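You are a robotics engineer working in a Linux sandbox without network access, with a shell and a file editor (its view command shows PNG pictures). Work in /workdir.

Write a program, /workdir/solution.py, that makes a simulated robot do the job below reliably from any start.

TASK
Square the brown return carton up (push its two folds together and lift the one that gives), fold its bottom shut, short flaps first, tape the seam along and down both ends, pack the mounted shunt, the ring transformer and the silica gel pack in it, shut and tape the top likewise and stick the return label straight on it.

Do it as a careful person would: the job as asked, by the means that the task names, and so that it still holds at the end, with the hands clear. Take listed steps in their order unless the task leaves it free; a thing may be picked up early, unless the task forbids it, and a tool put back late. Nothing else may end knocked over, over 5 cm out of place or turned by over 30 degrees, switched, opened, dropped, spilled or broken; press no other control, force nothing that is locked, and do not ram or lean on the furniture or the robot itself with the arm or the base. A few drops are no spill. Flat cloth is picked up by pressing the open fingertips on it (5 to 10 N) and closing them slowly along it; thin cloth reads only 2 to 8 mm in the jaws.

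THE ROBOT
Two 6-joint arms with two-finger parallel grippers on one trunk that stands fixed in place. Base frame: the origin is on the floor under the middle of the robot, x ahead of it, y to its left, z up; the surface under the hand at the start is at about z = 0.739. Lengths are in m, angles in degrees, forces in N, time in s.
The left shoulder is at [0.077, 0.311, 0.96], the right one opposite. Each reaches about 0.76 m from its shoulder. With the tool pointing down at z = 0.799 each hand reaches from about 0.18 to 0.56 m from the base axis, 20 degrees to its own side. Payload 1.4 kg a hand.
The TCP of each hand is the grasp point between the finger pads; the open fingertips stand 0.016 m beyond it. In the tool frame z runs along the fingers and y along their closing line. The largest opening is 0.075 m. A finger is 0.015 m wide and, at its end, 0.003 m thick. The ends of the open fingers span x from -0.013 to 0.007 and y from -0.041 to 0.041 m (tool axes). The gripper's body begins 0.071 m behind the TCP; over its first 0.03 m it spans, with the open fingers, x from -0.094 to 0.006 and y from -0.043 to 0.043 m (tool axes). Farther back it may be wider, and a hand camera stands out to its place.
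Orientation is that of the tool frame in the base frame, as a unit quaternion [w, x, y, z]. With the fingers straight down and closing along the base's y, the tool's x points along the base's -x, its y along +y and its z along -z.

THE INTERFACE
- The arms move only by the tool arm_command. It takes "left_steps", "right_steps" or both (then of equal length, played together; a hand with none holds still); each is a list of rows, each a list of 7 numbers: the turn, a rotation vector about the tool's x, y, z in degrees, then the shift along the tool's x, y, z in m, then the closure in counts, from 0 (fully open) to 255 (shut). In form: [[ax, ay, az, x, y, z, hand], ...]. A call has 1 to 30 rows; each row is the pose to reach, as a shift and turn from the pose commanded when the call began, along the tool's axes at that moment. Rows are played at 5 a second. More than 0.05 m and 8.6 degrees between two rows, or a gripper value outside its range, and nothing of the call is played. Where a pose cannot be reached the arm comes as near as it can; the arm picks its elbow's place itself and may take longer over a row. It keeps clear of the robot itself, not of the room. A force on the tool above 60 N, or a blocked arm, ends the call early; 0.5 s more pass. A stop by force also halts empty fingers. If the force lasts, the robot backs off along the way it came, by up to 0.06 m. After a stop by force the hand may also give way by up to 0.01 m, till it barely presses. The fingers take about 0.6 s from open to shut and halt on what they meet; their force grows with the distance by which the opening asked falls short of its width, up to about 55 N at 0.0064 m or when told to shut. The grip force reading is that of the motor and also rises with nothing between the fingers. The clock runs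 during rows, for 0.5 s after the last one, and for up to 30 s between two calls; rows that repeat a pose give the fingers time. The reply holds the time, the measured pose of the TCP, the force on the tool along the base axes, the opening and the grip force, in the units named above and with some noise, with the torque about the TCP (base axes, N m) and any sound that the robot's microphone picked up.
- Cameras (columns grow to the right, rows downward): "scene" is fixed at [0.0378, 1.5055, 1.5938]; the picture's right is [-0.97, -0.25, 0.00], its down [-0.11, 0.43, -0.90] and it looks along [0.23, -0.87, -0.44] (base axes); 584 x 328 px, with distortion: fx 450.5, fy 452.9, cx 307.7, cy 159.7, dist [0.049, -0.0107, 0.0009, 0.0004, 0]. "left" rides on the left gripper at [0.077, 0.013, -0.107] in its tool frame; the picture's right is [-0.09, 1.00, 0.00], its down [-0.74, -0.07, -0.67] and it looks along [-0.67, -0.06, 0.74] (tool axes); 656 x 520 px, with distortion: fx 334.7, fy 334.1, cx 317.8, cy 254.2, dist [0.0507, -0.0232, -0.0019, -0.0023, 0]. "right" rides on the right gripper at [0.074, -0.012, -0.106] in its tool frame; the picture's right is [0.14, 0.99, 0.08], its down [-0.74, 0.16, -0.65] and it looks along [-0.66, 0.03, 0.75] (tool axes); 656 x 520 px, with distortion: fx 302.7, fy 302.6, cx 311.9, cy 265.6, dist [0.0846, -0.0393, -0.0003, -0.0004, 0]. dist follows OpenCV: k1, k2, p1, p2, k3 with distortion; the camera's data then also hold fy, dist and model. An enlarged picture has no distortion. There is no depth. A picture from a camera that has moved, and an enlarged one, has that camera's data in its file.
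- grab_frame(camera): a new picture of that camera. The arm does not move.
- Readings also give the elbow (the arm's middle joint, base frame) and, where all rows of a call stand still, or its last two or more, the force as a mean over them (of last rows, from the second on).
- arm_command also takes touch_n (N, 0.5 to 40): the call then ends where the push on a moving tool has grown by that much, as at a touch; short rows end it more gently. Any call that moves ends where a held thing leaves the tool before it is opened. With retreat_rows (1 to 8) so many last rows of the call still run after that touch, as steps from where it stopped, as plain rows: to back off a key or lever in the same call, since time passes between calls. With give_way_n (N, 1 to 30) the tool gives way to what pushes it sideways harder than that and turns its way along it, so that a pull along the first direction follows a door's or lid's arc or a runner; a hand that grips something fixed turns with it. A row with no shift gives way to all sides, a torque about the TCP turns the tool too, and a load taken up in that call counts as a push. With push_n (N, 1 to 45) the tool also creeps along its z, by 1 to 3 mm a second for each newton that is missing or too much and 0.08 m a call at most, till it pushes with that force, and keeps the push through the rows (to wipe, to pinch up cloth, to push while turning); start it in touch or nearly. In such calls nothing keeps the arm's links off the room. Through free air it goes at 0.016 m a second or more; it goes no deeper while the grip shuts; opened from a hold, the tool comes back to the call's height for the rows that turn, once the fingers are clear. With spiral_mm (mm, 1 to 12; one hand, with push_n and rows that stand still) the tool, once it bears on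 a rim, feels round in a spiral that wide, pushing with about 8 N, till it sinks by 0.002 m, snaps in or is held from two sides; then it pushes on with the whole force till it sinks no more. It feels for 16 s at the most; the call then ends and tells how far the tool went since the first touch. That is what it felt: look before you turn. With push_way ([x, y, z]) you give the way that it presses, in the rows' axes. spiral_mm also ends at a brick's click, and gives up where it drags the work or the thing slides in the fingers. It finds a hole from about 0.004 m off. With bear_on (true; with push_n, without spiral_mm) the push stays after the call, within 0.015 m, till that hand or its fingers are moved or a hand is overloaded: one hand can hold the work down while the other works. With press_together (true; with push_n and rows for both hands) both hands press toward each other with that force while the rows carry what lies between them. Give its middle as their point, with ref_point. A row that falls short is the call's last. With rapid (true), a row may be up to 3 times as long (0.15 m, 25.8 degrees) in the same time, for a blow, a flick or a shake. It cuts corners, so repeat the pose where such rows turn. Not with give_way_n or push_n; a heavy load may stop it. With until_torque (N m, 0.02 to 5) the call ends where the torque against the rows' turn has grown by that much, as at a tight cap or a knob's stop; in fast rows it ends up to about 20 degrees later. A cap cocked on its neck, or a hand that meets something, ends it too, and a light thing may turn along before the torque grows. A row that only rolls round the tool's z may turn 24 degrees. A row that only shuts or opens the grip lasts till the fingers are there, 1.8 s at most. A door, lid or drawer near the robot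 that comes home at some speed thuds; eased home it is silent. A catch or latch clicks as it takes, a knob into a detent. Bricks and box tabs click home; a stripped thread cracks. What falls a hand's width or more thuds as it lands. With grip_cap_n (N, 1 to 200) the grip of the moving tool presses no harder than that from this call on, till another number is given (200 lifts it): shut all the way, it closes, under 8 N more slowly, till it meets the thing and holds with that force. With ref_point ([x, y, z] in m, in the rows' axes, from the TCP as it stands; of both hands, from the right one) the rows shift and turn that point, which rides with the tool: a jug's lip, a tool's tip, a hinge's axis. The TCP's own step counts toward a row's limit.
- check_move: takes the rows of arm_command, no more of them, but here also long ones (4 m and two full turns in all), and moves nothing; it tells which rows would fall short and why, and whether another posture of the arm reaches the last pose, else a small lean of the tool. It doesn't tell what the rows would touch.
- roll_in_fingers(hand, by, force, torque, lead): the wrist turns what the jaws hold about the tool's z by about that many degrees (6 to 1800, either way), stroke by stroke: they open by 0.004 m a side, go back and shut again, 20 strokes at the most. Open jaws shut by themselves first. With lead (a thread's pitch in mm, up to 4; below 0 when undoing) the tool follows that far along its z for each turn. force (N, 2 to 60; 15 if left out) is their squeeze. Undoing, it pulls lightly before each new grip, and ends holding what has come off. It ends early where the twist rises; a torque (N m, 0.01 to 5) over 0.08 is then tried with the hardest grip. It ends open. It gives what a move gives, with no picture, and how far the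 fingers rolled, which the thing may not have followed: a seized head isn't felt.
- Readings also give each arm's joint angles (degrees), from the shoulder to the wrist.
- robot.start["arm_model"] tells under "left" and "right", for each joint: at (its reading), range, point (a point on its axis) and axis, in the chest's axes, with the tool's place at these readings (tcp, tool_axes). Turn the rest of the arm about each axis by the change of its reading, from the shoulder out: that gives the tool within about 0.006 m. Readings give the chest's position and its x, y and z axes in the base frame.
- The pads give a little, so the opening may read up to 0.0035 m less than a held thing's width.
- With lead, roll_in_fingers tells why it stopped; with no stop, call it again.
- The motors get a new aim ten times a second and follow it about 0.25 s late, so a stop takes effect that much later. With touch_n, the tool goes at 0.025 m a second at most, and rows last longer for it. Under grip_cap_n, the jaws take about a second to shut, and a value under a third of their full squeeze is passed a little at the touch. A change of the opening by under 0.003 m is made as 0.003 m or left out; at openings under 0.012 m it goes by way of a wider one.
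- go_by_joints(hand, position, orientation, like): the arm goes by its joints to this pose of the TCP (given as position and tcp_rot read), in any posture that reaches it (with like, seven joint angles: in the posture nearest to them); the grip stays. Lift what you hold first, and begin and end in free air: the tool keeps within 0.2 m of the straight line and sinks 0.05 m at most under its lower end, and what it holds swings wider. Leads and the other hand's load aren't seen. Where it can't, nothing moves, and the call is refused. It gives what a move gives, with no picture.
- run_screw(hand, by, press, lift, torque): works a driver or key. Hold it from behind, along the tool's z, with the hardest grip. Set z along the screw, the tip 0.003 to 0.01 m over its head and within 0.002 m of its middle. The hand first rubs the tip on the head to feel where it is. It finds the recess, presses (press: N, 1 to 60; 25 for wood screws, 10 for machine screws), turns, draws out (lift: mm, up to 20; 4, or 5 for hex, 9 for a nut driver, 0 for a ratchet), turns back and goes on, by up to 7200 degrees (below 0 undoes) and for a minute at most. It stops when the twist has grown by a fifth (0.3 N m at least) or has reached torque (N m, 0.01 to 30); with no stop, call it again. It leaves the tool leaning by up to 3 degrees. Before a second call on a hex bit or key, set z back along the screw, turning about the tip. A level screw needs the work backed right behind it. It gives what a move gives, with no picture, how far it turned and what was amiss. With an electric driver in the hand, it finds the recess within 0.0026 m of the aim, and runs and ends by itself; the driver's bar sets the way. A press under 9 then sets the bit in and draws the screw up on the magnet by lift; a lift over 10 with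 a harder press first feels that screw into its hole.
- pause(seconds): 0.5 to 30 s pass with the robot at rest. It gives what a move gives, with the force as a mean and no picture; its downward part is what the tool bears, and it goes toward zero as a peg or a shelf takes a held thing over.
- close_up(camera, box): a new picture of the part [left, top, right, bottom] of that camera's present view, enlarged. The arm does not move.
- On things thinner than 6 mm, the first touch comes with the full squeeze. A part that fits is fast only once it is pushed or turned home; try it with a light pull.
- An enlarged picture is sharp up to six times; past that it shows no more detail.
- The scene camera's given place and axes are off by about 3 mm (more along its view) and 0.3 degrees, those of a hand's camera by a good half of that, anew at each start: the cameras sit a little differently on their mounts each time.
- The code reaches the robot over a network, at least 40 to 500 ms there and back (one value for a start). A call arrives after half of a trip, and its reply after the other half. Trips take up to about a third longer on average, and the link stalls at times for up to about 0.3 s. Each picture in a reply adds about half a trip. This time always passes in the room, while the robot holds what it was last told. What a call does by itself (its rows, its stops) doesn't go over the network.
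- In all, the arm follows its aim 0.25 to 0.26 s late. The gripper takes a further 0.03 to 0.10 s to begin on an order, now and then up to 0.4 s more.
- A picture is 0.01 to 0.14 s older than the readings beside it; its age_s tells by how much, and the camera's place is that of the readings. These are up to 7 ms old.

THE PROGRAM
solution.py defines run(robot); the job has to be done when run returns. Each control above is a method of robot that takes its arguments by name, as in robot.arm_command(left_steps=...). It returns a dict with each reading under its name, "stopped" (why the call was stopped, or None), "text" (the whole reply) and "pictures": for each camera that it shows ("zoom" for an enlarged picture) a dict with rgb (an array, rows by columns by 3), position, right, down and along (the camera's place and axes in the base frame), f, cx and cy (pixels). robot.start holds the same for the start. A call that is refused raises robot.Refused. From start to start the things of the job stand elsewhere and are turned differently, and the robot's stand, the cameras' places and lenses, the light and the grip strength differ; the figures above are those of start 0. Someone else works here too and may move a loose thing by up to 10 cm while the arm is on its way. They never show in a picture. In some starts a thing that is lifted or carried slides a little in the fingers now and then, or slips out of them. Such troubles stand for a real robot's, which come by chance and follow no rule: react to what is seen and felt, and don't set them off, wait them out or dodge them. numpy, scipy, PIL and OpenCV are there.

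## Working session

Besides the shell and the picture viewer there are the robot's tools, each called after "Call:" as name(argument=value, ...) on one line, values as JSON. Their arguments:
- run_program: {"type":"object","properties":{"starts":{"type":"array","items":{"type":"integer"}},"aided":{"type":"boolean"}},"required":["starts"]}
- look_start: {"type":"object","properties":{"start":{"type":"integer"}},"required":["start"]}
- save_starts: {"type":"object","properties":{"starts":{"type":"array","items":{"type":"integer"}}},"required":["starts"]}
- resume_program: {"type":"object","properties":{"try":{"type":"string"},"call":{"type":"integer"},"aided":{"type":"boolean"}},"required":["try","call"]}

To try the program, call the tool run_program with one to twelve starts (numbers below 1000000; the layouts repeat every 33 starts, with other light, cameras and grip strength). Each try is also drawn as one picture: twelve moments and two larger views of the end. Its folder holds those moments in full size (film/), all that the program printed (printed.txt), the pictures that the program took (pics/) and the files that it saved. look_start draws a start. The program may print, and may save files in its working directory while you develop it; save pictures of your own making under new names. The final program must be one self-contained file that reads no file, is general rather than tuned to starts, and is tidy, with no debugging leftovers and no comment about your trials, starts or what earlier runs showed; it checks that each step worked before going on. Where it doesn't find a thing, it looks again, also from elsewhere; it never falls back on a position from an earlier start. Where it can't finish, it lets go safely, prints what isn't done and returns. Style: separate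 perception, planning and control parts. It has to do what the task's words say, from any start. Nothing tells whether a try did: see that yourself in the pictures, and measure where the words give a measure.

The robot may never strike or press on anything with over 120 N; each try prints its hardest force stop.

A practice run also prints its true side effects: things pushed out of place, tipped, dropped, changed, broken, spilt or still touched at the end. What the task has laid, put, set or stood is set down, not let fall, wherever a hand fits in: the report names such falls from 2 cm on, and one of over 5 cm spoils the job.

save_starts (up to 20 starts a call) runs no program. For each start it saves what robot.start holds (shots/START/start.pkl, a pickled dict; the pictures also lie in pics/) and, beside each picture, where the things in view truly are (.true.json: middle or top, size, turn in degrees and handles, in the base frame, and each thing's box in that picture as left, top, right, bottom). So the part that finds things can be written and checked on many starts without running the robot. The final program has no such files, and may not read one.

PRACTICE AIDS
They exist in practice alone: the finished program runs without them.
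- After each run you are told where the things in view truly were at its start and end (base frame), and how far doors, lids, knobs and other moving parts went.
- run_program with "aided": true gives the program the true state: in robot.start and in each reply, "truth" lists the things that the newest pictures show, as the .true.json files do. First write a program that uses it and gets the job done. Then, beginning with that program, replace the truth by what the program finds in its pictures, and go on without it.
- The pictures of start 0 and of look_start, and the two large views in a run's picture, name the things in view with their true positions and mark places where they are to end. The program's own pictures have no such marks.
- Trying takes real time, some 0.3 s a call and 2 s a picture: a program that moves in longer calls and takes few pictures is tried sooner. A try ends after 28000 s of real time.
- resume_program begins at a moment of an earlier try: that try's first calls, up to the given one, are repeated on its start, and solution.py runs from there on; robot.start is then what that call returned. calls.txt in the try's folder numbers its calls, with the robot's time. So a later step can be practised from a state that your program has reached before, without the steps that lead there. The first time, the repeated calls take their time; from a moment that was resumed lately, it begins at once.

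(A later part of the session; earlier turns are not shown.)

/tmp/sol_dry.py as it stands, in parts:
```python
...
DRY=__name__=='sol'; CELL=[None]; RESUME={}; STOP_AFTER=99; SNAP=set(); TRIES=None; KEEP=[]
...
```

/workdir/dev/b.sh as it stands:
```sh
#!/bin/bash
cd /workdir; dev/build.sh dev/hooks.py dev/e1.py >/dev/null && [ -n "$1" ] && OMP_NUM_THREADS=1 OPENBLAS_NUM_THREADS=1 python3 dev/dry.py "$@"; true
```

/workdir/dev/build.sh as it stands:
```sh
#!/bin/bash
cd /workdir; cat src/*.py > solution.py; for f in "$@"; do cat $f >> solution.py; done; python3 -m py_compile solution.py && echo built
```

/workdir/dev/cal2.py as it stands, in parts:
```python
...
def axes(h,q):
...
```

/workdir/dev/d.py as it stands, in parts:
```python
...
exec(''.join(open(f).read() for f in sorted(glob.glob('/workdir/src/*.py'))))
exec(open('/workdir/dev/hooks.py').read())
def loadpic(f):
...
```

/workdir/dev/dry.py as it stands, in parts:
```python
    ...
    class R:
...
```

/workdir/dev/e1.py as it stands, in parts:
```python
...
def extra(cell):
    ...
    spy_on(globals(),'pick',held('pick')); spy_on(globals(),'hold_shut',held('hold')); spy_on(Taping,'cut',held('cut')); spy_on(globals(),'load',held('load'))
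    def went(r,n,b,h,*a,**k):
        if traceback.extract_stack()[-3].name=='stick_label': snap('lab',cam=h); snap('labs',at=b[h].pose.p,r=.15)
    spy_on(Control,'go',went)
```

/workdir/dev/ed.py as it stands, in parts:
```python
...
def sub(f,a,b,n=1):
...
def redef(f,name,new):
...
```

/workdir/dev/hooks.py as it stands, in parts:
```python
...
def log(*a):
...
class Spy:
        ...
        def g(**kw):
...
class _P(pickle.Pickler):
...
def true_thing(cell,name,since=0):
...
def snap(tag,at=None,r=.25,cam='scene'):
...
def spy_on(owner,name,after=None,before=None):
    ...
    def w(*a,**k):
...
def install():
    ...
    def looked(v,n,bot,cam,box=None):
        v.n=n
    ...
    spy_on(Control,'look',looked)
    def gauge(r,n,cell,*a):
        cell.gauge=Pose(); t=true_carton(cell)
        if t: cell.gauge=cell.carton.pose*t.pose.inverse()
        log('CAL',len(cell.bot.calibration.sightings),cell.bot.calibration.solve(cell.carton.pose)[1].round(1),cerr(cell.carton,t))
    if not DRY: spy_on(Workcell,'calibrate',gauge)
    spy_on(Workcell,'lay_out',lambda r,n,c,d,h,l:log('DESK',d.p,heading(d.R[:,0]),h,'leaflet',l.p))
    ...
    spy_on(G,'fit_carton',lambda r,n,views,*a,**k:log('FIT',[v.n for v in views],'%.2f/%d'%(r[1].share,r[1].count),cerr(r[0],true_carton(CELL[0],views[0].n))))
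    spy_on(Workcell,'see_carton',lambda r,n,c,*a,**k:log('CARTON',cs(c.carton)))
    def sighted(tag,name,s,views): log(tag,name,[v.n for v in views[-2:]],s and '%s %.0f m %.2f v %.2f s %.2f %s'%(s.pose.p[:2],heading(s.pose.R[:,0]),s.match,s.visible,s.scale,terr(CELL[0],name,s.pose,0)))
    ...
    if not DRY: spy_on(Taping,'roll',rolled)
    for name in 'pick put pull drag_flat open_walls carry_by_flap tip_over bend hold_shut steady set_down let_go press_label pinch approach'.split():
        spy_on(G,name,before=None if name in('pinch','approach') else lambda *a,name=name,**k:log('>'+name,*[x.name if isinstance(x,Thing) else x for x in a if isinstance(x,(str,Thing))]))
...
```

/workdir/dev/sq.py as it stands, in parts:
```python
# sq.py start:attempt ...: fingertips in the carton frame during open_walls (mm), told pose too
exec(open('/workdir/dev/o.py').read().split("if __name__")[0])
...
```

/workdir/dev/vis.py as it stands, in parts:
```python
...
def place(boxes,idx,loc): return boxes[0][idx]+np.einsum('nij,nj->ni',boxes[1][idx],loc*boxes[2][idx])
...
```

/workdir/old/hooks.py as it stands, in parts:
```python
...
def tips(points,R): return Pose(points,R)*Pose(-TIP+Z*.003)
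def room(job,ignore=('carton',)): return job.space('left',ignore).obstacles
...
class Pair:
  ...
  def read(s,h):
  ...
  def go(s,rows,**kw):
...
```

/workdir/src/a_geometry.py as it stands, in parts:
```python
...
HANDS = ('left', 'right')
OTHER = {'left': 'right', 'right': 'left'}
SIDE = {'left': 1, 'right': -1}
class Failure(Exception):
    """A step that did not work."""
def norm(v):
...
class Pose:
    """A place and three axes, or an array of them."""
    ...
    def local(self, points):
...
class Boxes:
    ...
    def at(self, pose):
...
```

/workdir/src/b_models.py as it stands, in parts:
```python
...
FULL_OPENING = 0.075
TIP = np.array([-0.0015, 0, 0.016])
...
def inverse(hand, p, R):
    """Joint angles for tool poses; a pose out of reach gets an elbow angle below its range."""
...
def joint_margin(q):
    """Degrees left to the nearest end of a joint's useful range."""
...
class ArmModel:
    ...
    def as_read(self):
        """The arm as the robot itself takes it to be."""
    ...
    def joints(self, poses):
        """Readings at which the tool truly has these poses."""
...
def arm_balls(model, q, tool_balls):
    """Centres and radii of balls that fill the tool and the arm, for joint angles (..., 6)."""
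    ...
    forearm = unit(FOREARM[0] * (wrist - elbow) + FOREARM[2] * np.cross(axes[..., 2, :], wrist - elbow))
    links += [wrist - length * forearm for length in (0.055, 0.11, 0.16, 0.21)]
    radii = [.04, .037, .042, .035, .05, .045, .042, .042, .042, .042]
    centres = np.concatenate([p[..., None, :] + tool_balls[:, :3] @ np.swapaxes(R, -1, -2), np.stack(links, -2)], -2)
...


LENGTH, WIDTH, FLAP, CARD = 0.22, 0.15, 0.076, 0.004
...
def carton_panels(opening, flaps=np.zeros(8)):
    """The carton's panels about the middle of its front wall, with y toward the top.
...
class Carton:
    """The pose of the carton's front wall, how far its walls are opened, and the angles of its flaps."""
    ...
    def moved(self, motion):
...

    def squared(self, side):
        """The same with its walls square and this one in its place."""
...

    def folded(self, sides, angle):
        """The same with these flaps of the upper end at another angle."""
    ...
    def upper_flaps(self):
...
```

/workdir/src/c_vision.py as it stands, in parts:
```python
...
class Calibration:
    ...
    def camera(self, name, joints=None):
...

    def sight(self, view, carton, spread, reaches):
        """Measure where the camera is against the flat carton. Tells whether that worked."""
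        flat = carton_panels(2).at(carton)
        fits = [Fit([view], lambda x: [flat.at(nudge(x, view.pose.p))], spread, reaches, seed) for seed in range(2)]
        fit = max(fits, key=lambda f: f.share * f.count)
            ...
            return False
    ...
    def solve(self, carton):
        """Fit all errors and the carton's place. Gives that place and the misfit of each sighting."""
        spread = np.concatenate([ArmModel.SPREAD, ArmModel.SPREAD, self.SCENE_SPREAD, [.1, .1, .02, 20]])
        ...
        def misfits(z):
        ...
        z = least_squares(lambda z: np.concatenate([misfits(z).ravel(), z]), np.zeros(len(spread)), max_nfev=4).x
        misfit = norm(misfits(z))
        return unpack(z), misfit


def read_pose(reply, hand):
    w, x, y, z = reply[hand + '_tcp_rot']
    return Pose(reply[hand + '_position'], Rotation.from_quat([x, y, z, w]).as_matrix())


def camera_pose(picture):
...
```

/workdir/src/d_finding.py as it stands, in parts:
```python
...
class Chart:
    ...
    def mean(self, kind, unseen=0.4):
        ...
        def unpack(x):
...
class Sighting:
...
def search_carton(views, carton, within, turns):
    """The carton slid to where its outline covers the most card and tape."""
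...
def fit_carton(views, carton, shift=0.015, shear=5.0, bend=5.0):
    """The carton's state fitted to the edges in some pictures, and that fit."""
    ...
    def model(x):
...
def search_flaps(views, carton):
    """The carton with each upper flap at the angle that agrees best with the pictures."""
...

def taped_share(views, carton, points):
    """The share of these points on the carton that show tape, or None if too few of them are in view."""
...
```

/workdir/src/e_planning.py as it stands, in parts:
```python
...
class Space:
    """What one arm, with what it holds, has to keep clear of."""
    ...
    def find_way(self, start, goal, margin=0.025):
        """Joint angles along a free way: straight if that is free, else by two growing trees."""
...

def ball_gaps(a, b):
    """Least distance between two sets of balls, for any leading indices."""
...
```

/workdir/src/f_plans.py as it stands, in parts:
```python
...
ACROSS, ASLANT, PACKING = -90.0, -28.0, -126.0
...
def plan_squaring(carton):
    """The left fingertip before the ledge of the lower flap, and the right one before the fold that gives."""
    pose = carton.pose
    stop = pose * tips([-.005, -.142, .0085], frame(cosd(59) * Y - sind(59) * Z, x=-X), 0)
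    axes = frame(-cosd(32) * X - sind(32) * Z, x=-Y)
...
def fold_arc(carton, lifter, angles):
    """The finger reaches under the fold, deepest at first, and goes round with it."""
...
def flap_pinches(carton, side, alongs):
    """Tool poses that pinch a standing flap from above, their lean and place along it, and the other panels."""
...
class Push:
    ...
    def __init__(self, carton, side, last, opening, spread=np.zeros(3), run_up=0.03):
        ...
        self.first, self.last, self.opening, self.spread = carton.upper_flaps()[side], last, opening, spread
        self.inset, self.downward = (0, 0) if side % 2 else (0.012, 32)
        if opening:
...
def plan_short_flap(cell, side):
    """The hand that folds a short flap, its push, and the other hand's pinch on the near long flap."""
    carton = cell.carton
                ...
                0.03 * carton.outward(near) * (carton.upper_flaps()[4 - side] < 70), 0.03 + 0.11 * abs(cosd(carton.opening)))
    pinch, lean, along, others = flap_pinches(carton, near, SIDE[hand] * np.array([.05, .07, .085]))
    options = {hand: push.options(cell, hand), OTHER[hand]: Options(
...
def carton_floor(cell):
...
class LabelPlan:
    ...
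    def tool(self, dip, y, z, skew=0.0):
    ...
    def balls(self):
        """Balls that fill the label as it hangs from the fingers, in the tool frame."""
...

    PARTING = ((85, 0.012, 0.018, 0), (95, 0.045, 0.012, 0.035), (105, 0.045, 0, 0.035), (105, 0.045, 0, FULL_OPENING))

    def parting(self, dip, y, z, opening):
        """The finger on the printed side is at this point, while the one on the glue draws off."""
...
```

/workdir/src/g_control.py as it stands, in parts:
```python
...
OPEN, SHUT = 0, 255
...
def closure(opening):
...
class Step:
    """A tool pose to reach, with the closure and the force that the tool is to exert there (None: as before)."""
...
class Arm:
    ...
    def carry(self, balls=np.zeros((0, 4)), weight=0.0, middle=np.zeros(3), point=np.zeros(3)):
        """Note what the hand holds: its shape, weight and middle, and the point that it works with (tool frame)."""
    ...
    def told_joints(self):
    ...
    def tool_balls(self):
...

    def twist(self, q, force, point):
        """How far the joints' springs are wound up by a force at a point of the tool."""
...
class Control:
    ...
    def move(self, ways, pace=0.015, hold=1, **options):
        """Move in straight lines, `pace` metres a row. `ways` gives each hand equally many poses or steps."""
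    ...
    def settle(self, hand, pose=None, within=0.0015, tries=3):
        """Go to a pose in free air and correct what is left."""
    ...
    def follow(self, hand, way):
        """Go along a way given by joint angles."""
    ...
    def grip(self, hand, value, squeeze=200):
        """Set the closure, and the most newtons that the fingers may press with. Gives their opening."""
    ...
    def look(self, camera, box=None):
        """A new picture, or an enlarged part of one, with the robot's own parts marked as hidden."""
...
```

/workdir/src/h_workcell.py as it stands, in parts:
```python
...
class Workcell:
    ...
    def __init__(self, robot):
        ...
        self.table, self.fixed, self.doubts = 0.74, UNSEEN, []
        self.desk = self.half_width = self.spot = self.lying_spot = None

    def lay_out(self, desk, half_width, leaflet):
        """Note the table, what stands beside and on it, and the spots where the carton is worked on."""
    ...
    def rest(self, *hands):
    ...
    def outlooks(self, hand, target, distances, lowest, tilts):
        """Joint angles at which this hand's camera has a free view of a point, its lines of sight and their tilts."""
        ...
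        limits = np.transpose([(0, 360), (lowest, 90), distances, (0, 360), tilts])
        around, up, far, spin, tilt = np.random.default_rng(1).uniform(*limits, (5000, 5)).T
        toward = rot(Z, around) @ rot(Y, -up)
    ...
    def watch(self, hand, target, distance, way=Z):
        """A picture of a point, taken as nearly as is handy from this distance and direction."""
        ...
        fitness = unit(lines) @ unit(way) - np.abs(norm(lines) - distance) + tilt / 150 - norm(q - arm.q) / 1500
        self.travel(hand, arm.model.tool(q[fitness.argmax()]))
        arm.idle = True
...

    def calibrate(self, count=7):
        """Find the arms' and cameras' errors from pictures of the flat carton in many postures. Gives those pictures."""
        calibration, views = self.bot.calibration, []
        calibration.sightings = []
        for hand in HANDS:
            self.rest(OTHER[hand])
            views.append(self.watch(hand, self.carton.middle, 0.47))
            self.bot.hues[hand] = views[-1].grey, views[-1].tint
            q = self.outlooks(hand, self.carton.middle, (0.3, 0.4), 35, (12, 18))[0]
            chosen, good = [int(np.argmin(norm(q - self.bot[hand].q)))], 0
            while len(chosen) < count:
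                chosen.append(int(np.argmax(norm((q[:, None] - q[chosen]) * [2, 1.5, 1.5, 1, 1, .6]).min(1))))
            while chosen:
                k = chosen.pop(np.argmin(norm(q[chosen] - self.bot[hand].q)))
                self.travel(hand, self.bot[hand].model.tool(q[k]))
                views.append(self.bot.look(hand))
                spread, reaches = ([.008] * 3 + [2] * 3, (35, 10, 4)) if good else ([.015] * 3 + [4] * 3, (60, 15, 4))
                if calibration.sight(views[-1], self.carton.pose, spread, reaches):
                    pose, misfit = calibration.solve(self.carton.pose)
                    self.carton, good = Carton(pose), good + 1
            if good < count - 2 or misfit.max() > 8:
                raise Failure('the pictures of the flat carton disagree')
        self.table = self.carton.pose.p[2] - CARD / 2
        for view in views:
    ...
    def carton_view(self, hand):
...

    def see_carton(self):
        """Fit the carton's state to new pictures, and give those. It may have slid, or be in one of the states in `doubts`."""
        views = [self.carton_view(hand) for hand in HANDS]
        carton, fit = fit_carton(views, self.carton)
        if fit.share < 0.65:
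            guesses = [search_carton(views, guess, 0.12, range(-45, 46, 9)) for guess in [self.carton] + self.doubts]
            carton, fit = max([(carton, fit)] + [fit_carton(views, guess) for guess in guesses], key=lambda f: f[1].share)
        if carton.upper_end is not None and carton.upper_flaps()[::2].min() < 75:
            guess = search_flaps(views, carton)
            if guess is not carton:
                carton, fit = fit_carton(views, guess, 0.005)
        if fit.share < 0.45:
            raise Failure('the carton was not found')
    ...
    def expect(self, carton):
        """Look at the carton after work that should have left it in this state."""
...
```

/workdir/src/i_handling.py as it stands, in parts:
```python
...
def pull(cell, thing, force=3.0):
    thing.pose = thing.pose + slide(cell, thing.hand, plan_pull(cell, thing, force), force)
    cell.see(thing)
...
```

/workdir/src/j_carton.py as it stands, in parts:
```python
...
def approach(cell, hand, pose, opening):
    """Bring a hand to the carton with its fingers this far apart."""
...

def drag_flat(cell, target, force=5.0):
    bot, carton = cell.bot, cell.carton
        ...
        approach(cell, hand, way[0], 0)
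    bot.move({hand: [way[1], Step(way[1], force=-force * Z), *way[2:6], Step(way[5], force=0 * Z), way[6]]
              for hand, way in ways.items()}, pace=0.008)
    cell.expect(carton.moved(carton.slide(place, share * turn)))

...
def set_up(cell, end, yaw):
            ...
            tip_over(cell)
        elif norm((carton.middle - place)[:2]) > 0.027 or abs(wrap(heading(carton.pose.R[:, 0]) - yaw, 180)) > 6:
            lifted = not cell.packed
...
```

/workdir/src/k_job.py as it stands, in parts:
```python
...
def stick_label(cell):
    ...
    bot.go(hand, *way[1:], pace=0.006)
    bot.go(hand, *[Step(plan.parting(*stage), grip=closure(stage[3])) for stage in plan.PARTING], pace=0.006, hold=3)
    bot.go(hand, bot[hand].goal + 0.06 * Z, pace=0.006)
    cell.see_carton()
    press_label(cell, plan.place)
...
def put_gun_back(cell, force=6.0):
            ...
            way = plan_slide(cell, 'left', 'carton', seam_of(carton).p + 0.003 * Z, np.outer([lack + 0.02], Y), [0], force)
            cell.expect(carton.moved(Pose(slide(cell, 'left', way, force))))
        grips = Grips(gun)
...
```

```bash
cd /workdir && cat > dev/t.py <<'E'
exec(open('/workdir/dev/ed.py').read())
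sub('b',"""    links += [wrist - length * forearm for length in (0.055, 0.11, 0.16, 0.21)]
    radii = [.04, .037, .042, .035, .05, .045, .042, .042, .042, .042]""",
"""    links += [wrist - length * forearm for length in (0.055, 0.11, 0.16)] + [wrist - 0.2 * forearm - 0.024 * axes[..., 2, :]]
    radii = [.04, .037, .042, .035, .05, .045, .042, .042, .042, .06]""")
# calibration
sub('c','''        """Fit all errors and the carton's place. Gives that place and the misfit of each sighting."""''',
'''        """Fit all errors and the carton's place, and give that. A sighting that disagrees with several others is dropped."""''')
sub('c',"""        misfit = norm(misfits(z))
        return unpack(z), misfit
""","""        misfit = norm(misfits(z))
        if misfit.max() > 6 and self.count(self.sightings[misfit.argmax()][0]) > 3:
            del self.sightings[misfit.argmax()]
            return self.solve(carton)
        return unpack(z)

    def count(self, camera):
        return sum(name == camera for name, *_ in self.sightings)
""")
sub('h',"self.desk = self.half_width = self.spot = self.lying_spot = None\n","self.desk = self.half_width = self.spot = self.lying_spot = None\n        self.rng = np.random.default_rng(1)\n")
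sub('h',"np.random.default_rng(1).uniform(*limits","self.rng.uniform(*limits")
redef('h','travel','''
    def travel(self, hand, pose):
        goal = self.bot[hand].model.joints([pose])[0]
        if joint_margin(goal) < -6:
            raise Failure('a pose is out of the %s arm\\'s reach' % hand)
        self.take_posture(hand, goal)

    def take_posture(self, hand, goal):
        """Go to these joint angles by a free way. The other arm makes room if it is idle."""
        arm, other = self.bot[hand], self.bot[OTHER[hand]]
        arm.idle = False
        line = arm_balls(arm.model, np.linspace(arm.q, goal, 12)[2:], arm.tool_balls())
        if other.idle and ball_gaps(line, other.balls()).min() < 0.06:
            self.rest(other.hand)
        self.bot.follow(hand, self.space(hand).find_way(arm.q, goal))
''')
redef('h','space','''
    def space(self, hand, alone=False):
        arm = self.bot[hand]
        return Space(arm.model, arm.tool_balls(), self.room(), None if alone else self.bot[OTHER[hand]].keep_out())
''')
sub('g',"""    def twist(self""",'''    def keep_out(self):
        """Balls round the arm where it is, and where it has been told to be: the robot keeps the other arm off these."""
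        (centres, radii), (told, told_radii) = self.balls(), arm_balls(self.model.as_read(), self.told_joints(), np.zeros((0, 4)))
        return np.vstack([centres, told]), np.concatenate([radii, told_radii])

    def twist(self''')
sub('h',"self.travel(hand, arm.model.tool(q[fitness.argmax()]))","self.take_posture(hand, q[fitness.argmax()])")
redef('h','calibrate','''
    def calibrate(self, count=7):
        """Find the arms' and cameras' errors from pictures of the flat carton in many postures. Gives those pictures."""
        calibration, views = self.bot.calibration, []
        calibration.sightings = []
        for hand in HANDS:
            self.rest(OTHER[hand])
            views.append(self.watch(hand, self.carton.middle, 0.47))
            self.bot.hues[hand] = views[-1].grey, views[-1].tint
            for q in varied_postures(self.outlooks(hand, self.carton.middle, (0.3, 0.4), 35, (12, 18))[0], self.bot[hand].q, count, 4):
                self.take_posture(hand, q)
                views.append(self.bot.look(hand))
                if calibration.sight(views[-1], self.carton.pose):
                    self.carton = Carton(calibration.solve(self.carton.pose))
                if calibration.count(hand) == count:
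                    break
            if calibration.count(hand) < count - 1:
                raise Failure('the pictures of the flat carton disagree')
        self.table = self.carton.pose.p[2] - CARD / 2
        for view in views:
            view.pose = calibration.camera(view.camera, view.joints)
        return views
''')
sub('c',"def sight(self, view, carton, spread, reaches):","def sight(self, view, carton):")
sub('c',"""        flat = carton_panels(2).at(carton)
""","""        flat, known = carton_panels(2).at(carton), self.count(view.camera) > 0
        spread, reaches = ([.008] * 3 + [2] * 3, (35, 10, 4)) if known else ([.015] * 3 + [4] * 3, (60, 15, 4))
""")
sub('e',"def ball_gaps",'''def varied_postures(postures, start, count, spares):
    """Some of these postures that differ most, in a handy order, and a few more to spare."""
    chosen, tour = [np.argmin(norm(postures - start))], [start]
    while len(chosen) < count + spares:
        chosen.append(np.argmax(norm((postures[:, None] - postures[chosen]) * [2, 1.5, 1.5, 1, 1, .6]).min(1)))
    first = chosen[:count]
    while first:
        tour.append(postures[first.pop(np.argmin(norm(postures[first] - tour[-1])))])
    return tour[1:] + list(postures[chosen[count:]])


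def ball_gaps''')
sub('d',"def taped_share",'''def locate_carton(views, guesses):
    """The carton's state and how much of its outline shows. It is as the first guess says, or one of them slid and sheared."""
    carton, fit = fit_carton(views, guesses[0])
    if fit.share < 0.65:
        sheared = [guesses[0].sheared(opening) for opening in (55, 70, 110, 125) if guesses[0].can_shear()]
        guesses = [search_carton(views, guess, 0.12, range(-45, 46, 9)) for guess in guesses + sheared]
        carton, fit = max([(carton, fit)] + [fit_carton(views, guess) for guess in guesses], key=lambda f: f[1].share)
    if carton.upper_end is not None and carton.upper_flaps()[::2].min() < 75:
        guess = search_flaps(views, carton)
        if guess is not carton:
            carton, fit = fit_carton(views, guess, 0.005)
    return Carton(carton.pose, carton.opening, np.where(np.abs(carton.flaps) < 7, 0, carton.flaps)), fit.share


def taped_share''')
sub('b',"    def squared(self, side):",'''    def can_shear(self):
        return self.opening > 20 and self.flaps[0] < 75

    def sheared(self, opening):
        other = Carton(self.pose, opening, self.flaps)
        return other.moved(other.slide(self.middle, 0.0))

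    def squared(self, side):''')
redef('h','see_carton','''
    def see_carton(self):
        """Fit the carton's state to new pictures, and give those. It may have slid, or be in one of the states in `doubts`."""
        for _ in range(3):
            views, guesses = [self.carton_view(hand) for hand in HANDS], [self.carton] + self.doubts
            carton, share = locate_carton(views, guesses)
            if share > 0.45 and norm((carton.middle - self.carton.middle)[:2]) < 0.09:
                self.carton, self.doubts = carton, []
                return views
            self.carton, *self.doubts = [carton] * (share > 0.45) + [g.moved(g.slide(carton.middle, 0.0)) for g in guesses]
        raise Failure('the carton was not found')
''')
sub('h',"[carton] * (share > 0.45)","[carton] * int(share > 0.45)")
# plans
sub('f',"pinch, lean, along, others = flap_pinches(carton, near, SIDE[hand]","pinch, lean, along, others = flap_pinches(carton.folded([near], -4), near, SIDE[hand]")
sub('f','''and the other hand's pinch on the near long flap."""''','''and the other hand's pinch that leans the near long flap out of its way."""''')
sub('f',"self.inset, self.downward = (0, 0) if side % 2 else (0.012, 32)","self.inset, self.downward = (0, 0) if side % 2 else (0.012, 18 if carton.upper_flaps()[2 - side] > 40 else 30)")
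sub('f',"stop = pose * tips([-.005, -.142, .0085],","stop = pose * tips([-.005, -.144, -.0005],")
sub('f','''"""The left fingertip before the ledge of the lower flap,''','''"""The left fingertip on the table before the ledge of the lower flap,''')
# slides
redef('i','slide','''
def slide(cell, ways, force):
    """Fingertips press down at the second pose of their ways and draw what lies there along. Gives how far they got."""
    bot = cell.bot
    bot.move({hand: [way[1], Step(way[1], force=-force * Z), *way[2:-1]] for hand, way in ways.items()}, pace=0.008)
    for last in (False, False, False, False, True):
        lags = {hand: (way[-2].p - bot[hand].pose.p) * [1, 1, 0] for hand, way in ways.items()}
        if last or max(map(norm, lags.values())) < 0.007:
            break
        bot.move({hand: [bot[hand].goal + np.clip(0.7 * lag, -0.012, 0.012)] for hand, lag in lags.items()}, pace=0.004)
    bot.move({hand: [way[-2] - lags[hand], Step(way[-2] - lags[hand], force=0 * Z), way[-1]] for hand, way in ways.items()}, pace=0.008)
    return np.mean([way[-2].p - lags[hand] - way[1].p for hand, way in ways.items()], 0)


def slide_with(cell, hand, way, force):
    cell.bot.grip(hand, SHUT)
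    cell.travel(hand, way[0])
    return slide(cell, {hand: way}, force)
''')
sub('i',"thing.pose + slide(cell,","thing.pose + slide_with(cell,")
sub('k',"Pose(slide(cell,","Pose(slide_with(cell,")
sub('j',"def drag_flat(cell, target, force=5.0)","def drag_flat(cell, target, force=4.0)")
sub('j',"""    bot.move({hand: [way[1], Step(way[1], force=-force * Z), *way[2:6], Step(way[5], force=0 * Z), way[6]]
              for hand, way in ways.items()}, pace=0.008)
""","    slide(cell, ways, force)\n")
redef('j','open_walls','''
def pin_down(bot, stop, inward, force=11.0):
    """The left fingertip feels for the table, then gets on to the ledge by which the lower flap stands out, and bears on it."""
    def height_at(pose):
        bot.go('left', Step(pose, force=-0.6 * force * Z), pace=0.003, hold=2)
        return bot['left'].pose(TIP)[2]

    rise, depth = 0.0065, 0.02
    bot.settle('left', stop + rise * Z)
    table = height_at(stop)
    for _ in range(4):
        bot.go('left', Step(bot['left'].goal, force=0 * Z), bot['left'].goal + rise * Z, stop + rise * Z, pace=0.004)
        bot.settle('left', within=0.001)
        bot.go('left', stop + rise * Z + depth * inward, pace=0.003)
        step = height_at(stop + CARD * Z + depth * inward) - table
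        if 0.4 * CARD < step < 1.65 * CARD:
            bot['left'].bearing = True
            bot.go('left', Step(bot['left'].goal, force=-force * Z))
            return
        rise, depth = (rise + 0.0015, depth + 0.005) if step < CARD else (rise - 0.002, depth)
    raise Failure('the fingertip does not find the lower flap')


def open_walls(cell):
    """The left fingertip stops the carton while the right one pushes the far fold toward it and lifts it."""
    bot, carton = cell.bot, cell.carton
    stop, lifter = plan_squaring(carton)
    inward = carton.pose.R[:, 1]
    for hand, pose, opening in (('right', lifter, FULL_OPENING), ('left', stop, 0)):
        bot[hand].carry(point=TIP)
        approach(cell, hand, pose + 0.04 * Z, opening)
    pin_down(bot, stop, inward)
    pinned, cell.doubts = bot['left'].pose(TIP), [Carton(carton.pose, opening) for opening in (30, 60, 85)]
    bot.go('right', lifter, pace=0.006)
    bot.settle('right')
    for angles, pace, hold in (([1.3], .003, 2), (range(5, 21, 3), .004, 0), (range(23, 57, 3), .007, 0), (range(59, 99, 3), .009, 0),
                               (range(101, 141, 3), .009, 12)):
        bot.go('right', *fold_arc(carton, lifter, angles), pace=pace, hold=hold)
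        if norm(bot['left'].pose(TIP) - pinned) > 0.05:
            raise Failure('the carton slides away')
    bot.go('right', *fold_arc(carton, lifter, range(137, 66, -4)), pace=0.012)
    bot.go('left', Step(bot['left'].goal, force=0 * Z))
    bot['left'].bearing = False
    bot.move({'left': [bot['left'].goal - 0.04 * inward + 0.03 * Z], 'right': [bot['right'].goal + 0.02 * (Z + carton.pose.R[:, 0])]})
    cell.expect(cell.doubts[-1])
''')
sub('j',"elif norm((carton.middle - place)[:2]) > 0.027 or","elif norm((carton.middle - place)[:2] * [1, 0.6 if yaw == ACROSS else 1]) > 0.027 or")
sub('/workdir/dev/hooks.py',"cell.bot.calibration.solve(cell.carton.pose)[1].round(1),","")
E
python3 dev/t.py; cat dev/sq.py; cat dev/all.sh; python3 dev/sq.py 35:0 35:1 34:0 | head -60
```

```text
# sq.py start:attempt ...: fingertips in the carton frame during open_walls (mm), told pose too
exec(open('/workdir/dev/o.py').read().split("if __name__")[0])
for a in sys.argv[1:]:
    n,i=map(int,a.split(':')); t=open(rd(n)+'/log.txt').read().split('\n'); j=[k for k,l in enumerate(t) if '>open_walls' in l][i]; k0=int(t[j].split()[0])
    cell=state(n,k0); P=cell.carton.pose; tc=V(n,max(int(f[-8:-4]) for f in glob.glob(rd(n)+'/view_*') if int(f[-8:-4])<=k0))[2]
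    res=[l for l in t[j:] if 'SNAP open' in l or 'FAIL' in l][0]
    print('--',a,'true-est',(P.local(tc.pose.p)*1e3).round() if tc else '',' '.join(res.split()[4:])[:60]); out={'left':[],'right':[]}
    for k,f,st,kw,o in pickle.load(open(rd(n)+'/log.pkl','rb')):
        if k>k0 and 'open_walls' in st and 'approach' not in st and 'expect' not in st and f=='arm_command' and k<k0+30:
            for h in HANDS:
                arm=cell.bot[h]; arm.read(o); tip=min((arm.pose(TIP+s*Y*arm.opening/2) for s in(1,-1)),key=lambda p:p[2])
                if h+'_steps' in kw or h=='left': out[h].append(('*' if h+'_steps' in kw else '')+','.join('%.0f'%x for x in P.local(tip)*1e3)+('(%.0f)'%o[h+'_force'][2]))
    for h in HANDS: print(' ',h[0],*out[h][:-3 if h=='left' else -2])
#!/bin/bash
# dry run on the given layouts (default all), two at a time; prints only troubles
cd /workdir; dev/b.sh; export OMP_NUM_THREADS=1 OPENBLAS_NUM_THREADS=1
echo ${@:-$(seq 0 32)} | xargs -n1 -P2 sh -c 'python3 dev/dry.py $0 2>&1 | grep -v "^real" | sed "s/Trouble while trying to //; s/robot t //" | uniq | tr "\n" " " | cut -c1-330' | sed 's/^-- //' | sort -n > /tmp/all.txt
grep -E '^[0-9]+ DONE' /tmp/all.txt | sed 's/ DONE /:/' | tr -d '\n'; echo; grep -vE '^[0-9]+ DONE' /tmp/all.txt
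-- 35:0 true-est [ -6. -11.  -0.] the carton was not found
  l *0,-152,8(2) *1,-139,10(4) *1,-138,10(6) *2,-136,11(2) *4,-140,9(6) 4,-140,9(5) 4,-140,9(6) 4,-140,9(5) 4,-140,9(6) 4,-140,9(5) 3,-141,10(7) -3,-153,0(3) -3,-153,0(3)
  r *266,-19,5(2) *266,-20,2(2) *267,-19,6(1) *267,-20,4(2) *256,-20,3(0) *248,-21,35(-4) *57,-35,132(-0) *-5,-36,94(2)
-- 35:1 true-est [12.  0. -0.] [ 0.462 -0.023 0.746] yaw -90 up None op 2 fl [ 1 0 0 -1 1 1
  l *4,-142,9(3) *5,-126,11(2) *5,-126,10(5) *6,-124,11(3) *8,-128,9(5) 8,-128,9(5) 8,-128,9(4) 8,-128,9(5) 8,-128,9(5) 7,-130,10(6) -3,-143,-0(4) -3,-143,-0(5)
  r *281,-30,5(2) *281,-30,5(2) *280,-31,4(2) *268,-29,3(0) *264,-28,38(-4) *66,-30,139(2) *3,-28,94(2)
-- 34:0 true-est [21.  1.  0.] [0.492 0.102 0.826] yaw -107 up None op 86 fl [0 0 0 0 0 0 0
  l *10,-140,8(2) *11,-127,8(3) *12,-125,4(3) *13,-122,4(1) *15,-125,2(4) 15,-126,2(4) 15,-126,2(4) 15,-126,2(5) 15,-126,2(5) 15,-126,2(5) 15,-126,2(6) 14,-126,1(4) 11,-127,1(5)
  r *292,-41,2(3) *291,-37,3(1) *291,-41,2(-0) *290,-37,3(1) *274,-38,1(5) *270,-39,38(-4) *81,-28,138(2) *21,-23,107(6)
```

```bash
cd /workdir && cat > dev/t.py <<'E'
exec(open('/workdir/dev/ed.py').read())
sub('j',"""    for angles, pace, hold in (([1.3], .003, 2), (range(5, 21, 3), .004, 0), (range(23, 57, 3), .007, 0), (range(59, 99, 3), .009, 0),
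                               (range(101, 141, 3), .009, 12)):
        bot.go('right', *fold_arc(carton, lifter, angles), pace=pace, hold=hold)
        if norm(bot['left'].pose(TIP) - pinned) > 0.05:
            raise Failure('the carton slides away')
""","""    for angles, pace, hold in (([1.3], .003, 2), (range(5, 21, 3), .004, 0), (range(23, 63, 3), .008, 0), (range(65, 141, 3), .009, 12)):
        if norm((bot['left'].pose(TIP) - pinned) / [0.02, 0.02, 0.003]) > 1:
            raise Failure('the carton slides away')
        bot.go('right', *fold_arc(carton, lifter, angles), pace=pace, hold=hold)
""")
sub('/workdir/dev/hooks.py',"    for name in 'pick put","""    def went(r,n,b,h,*a,**k):
        if any(f.name=='height_at' for f in traceback.extract_stack()): log(' pin',(CELL[0].carton.pose.local(b[h].pose(TIP))*1e3).round(1))
    spy_on(Control,'go',went); spy_on(G,'slide',lambda r,n,c,w,f:log(' slid',r*1e3,[(x[-2].p-x[1].p)*1e3 for x in w.values()]))
    for name in 'pick put""")
E
python3 dev/t.py; cat dev/dry.py dev/drymore.py
```

```text
# kinematic dry run of solution.py (reach and python errors only): dry.py start [start...]
import sys,re,os,pickle,glob,json,shutil,numpy as np
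os.environ['OMP_NUM_THREADS']='1'
src=open(os.environ.get('SOL','/workdir/solution.py')).read()
for n in map(int,sys.argv[1:]):
    G={'__name__':'sol'}; exec(compile(src,'solution.py','exec'),G); globals().update({k:v for k,v in G.items() if k[0]!='_' and k not in('n','G','src')})
    d='/tmp/dry/%d'%n; shutil.rmtree(d,ignore_errors=True); os.makedirs(d); os.chdir(d); T=json.load(open('/workdir/dev/layouts.json'))[str(n)]
    class R:
        class Refused(Exception): pass
        def __init__(s):
            s.s0=pickle.load(open('/workdir/shots/%d/start.pkl'%n,'rb')); s.t=0
            s.p={h:read_pose(s.s0,h) for h in HANDS}; s.w={h:.075 for h in s.p}; s.start=s.reply(); s.start['pictures']=s.s0['pictures']
        def reply(s,stopped=None):
            o={'stopped':stopped,'time':s.t,'text':'','pictures':{}}
            for h,p in s.p.items():
                q=Rotation.from_matrix(p.R).as_quat(); o.update({h+'_position':p.p,h+'_tcp_rot':q[[3,0,1,2]],h+'_force':[0,0,0],h+'_moment':[0,0,0],h+'_grip_width':max(s.w[h],.002),h+'_grip_force':0})
            return o
        def arm_command(s,**k):
            for h in s.p:
                if h+'_steps' in k:
                    rows=k[h+'_steps']; i=len(rows)//4 if 'touch_n' in k else len(rows)-1; r=rows[i]; s.p[h]=s.p[h]*Pose(r[3:6],turn_matrix(r[:3])); s.w[h]=.075*(1-r[6]/255)
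            s.t+=len(rows)*.2+.8; return s.reply('stopped in row %d as was asked'%(i+1) if 'touch_n' in k else None)
        def pause(s,seconds): return s.reply()
        def go_by_joints(s,**k): return s.reply()
    rng=np.random.default_rng(n)
    def survey(c):
        c.table=T['table']; P=lambda k,z:Pose([*T[k][:2],c.table+z],rot(Z,T[k][2]))
        c.carton=Carton(P('carton',.002)); c.rest(*HANDS); desk=P('desk',0); c.lay_out(desk,.6,desk*Pose([.46,0,0],LEAFLET_TILT))
        for k in BUILDS: c.things[k]=Thing(k,P(k,LOOKS[k].level))
    def see_carton(c,*a,**k):
        c.carton=c.carton.moved(c.carton.slide(c.carton.middle+rng.normal(0,.004,3),rng.normal(0,1.5))); c.doubts=[]; return [c.carton_view(h) for h in HANDS]
    play=Control._play
    def _play(b,plans,*a,**k):
        r=play(b,plans,*a,**k)
        for h in plans: b[h].q=b[h].aim
        return r
    def read(a,reply):
        if a.q is None: p=read_pose(reply,a.hand); a.q=inverse(a.hand,p.p,p.R)
        a.opening,a.felt=reply[a.hand+'_grip_width'],np.zeros(3)
    class V: pass
    Control._play=_play; Arm.read=read; Control.look=lambda *a:V()
    Workcell.survey=survey; Workcell.see_carton=see_carton; Workcell.glance=lambda c,t:True; Workcell.check_carton=lambda c,h:None
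    Workcell.see=lambda c,t:c.watch(t.hand,t.pose.p,.32)
    G['check_hold']=lambda *a:None; G['is_taped']=lambda *a:True; G['STEPS']=(('find',survey),)+STEPS[1:]
    exec(open('/workdir/dev/drymore.py').read())
    print('--',n,end=' '); r=R(); G['run'](r); print('robot t %.0f'%r.t,flush=True)
if os.environ.get('DBG'):
    fw=Space.find_way
    def find_way(s,a,b,*k):
        try: return fw(s,a,b,*k)
        except Failure:
            c,r=arm_balls(s.model,np.array([a,b]),s.tool_balls)
            print('NOWAY',a.round(),b.round(),s.clearance(np.array([a,b])),(s.obstacles.distance(c)-r).min(1),(s.obstacles.distance(c)-r).argmin(1),s.model.tool(b).p,s.model.tool(b).R[:,2]); raise
    Space.find_way=find_way
    sm=Arm.sample
    def sample(a,steps,counts):
        try: return sm(a,steps,counts)
        except Failure:
            print('REACH',[(f.name,f.lineno) for f in __import__('traceback').extract_stack()[-5:-1]],a.aim.round(),a.model.joints([s.pose for s in steps]).round()); raise
    Arm.sample=sample
```

```bash
cd /workdir && cat > dev/e1.py <<'E'



LIMIT=3600
SNAP={'open_walls','hold_shut','up_the_wall','down_the_wall','cut','tip_over'}
def extra(cell):
    def held(tag):
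        def f(r,n,*a,**k):
            for t in cell.things.values():
                if t.grip is not None and not DRY:
                    v=cell.bot.look(t.hand); P=true_thing(cell,t.name,v.n); E=cell.bot[t.hand].pose*t.grip.inverse()
                    log('HELD',tag,t.name,P and (E.local(P.p)*1e3).round())
        return f
    spy_on(globals(),'pick',held('pick')); spy_on(globals(),'hold_shut',held('hold')); spy_on(Taping,'cut',held('cut'))
    def went(r,n,b,h,*a,**k):
        if not DRY and [f.name for f in traceback.extract_stack() if f.name!='w'][-2]=='stick_label': b.look(h); snap('labs',at=b[h].pose.p,r=.15)
    spy_on(Control,'go',went)
    spy_on(globals(),'set_down',lambda r,n,c,t,*a: any(f.name=='pack' for f in traceback.extract_stack()) and log('INSIDE',c.watch('left',carton_floor(c).p,.36).n))
E
time dev/all.sh
```

```text
0:1322 1:1340 2:1280 3:1311 4:1387 5:1439 6:1362 7:1332 8:1290 9:1323 10:1305 11:1315 12:1321 13:1431 14:1316 15:1319 16:1323 18:1323 19:1368 20:1323 21:1333 22:1300 23:1307 24:1335 25:1359 26:1469 27:1431 28:1361 29:1251 30:1265 31:1362 32:1295 
17 stick the label on: a pose is out of the right arm's reach. stick the label on: a pose is out of the right arm's reach. FAILED 12 stick the label on DONE 1422 
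real	6m55.364s
user	12m49.090s
sys	0m35.485s
```

```bash
cd /workdir && grep -h "plan_steady" /tmp/dry/*/log.txt | awk '{print $NF}' | sort -n | tr '\n' ' '; echo; grep -h "plan_steady" /tmp/dry/2/log.txt; DBG=1 dev/b.sh 17 | head -20
```

```text
9 10 11 11 11 11 11 11 12 12 12 12 12 12 13 13 13 13 13 13 13 13 13 13 13 13 13 13 13 13 14 14 14 14 14 14 15 15 15 15 15 16 16 16 16 17 17 17 17 17 18 19 19 20 20 20 20 21 21 22 22 23 23 24 26 30 
160 t385 PAIR plan_steady [ 18. 107.  10.] [26. 27. inf] gap 17
414 t1027 PAIR plan_steady [ 41. 112.  13.] [16. 24. inf] gap 13
-- 17 REACH [('w', 2837), ('w', 2837), ('go', 1886), ('move', 1883)] [ 31.  50.  55.  75.  72. -32.] [[ 31.  53.  35.  92.  72. -32.]]
Trouble while trying to stick the label on: a pose is out of the right arm's reach.
REACH [('w', 2837), ('w', 2837), ('go', 1886), ('move', 1883)] [ 31.  51.  53.  76.  72. -32.] [[ 31.  55.  31.  93.  72. -32.]]
Trouble while trying to stick the label on: a pose is out of the right arm's reach.
REACH [('w', 2837), ('w', 2837), ('go', 1886), ('move', 1883)] [ 31.  52.  51.  77.  72. -31.] [[ 31.  58.  26.  95.  72. -31.]]
Trouble while trying to stick the label on: a pose is out of the right arm's reach.
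REACH [('w', 2837), ('w', 2837), ('go', 1886), ('move', 1883)] [ 31.  51.  53.  76.  72. -30.] [[ 31.  55.  31.  93.  72. -30.]]
Trouble while trying to stick the label on: a pose is out of the right arm's reach.
FAILED 12 stick the label on
DONE
real 28 cpu 28
robot t 1422
```

```bash
cd /workdir && cat > dev/t.py <<'E'
exec(open('/workdir/dev/ed.py').read())
sub('f',"    PARTING = ((85, 0.012, 0.018, 0), (95, 0.045, 0.012, 0.035), (105, 0.045, 0, 0.035), (105, 0.045, 0, FULL_OPENING))",
"    PARTING = ((85, .012, .018, 0), (95, .045, .012, .035), (105, .045, 0, .035), (105, .045, 0, FULL_OPENING), (95, .045, .05, FULL_OPENING))")
sub('k',"""    bot.go(hand, *[Step(plan.parting(*stage), grip=closure(stage[3])) for stage in plan.PARTING], pace=0.006, hold=3)
    bot.go(hand, bot[hand].goal + 0.06 * Z, pace=0.006)
""","""    parting = [Step(plan.parting(*stage), grip=closure(stage[3])) for stage in plan.PARTING]
    bot.go(hand, *parting[:-1], pace=0.006, hold=3)
    bot.go(hand, parting[-1], pace=0.006)
""")
E
python3 dev/t.py; dev/b.sh 17
```

```text
-- 17 DONE
real 22 cpu 22
robot t 1301
```

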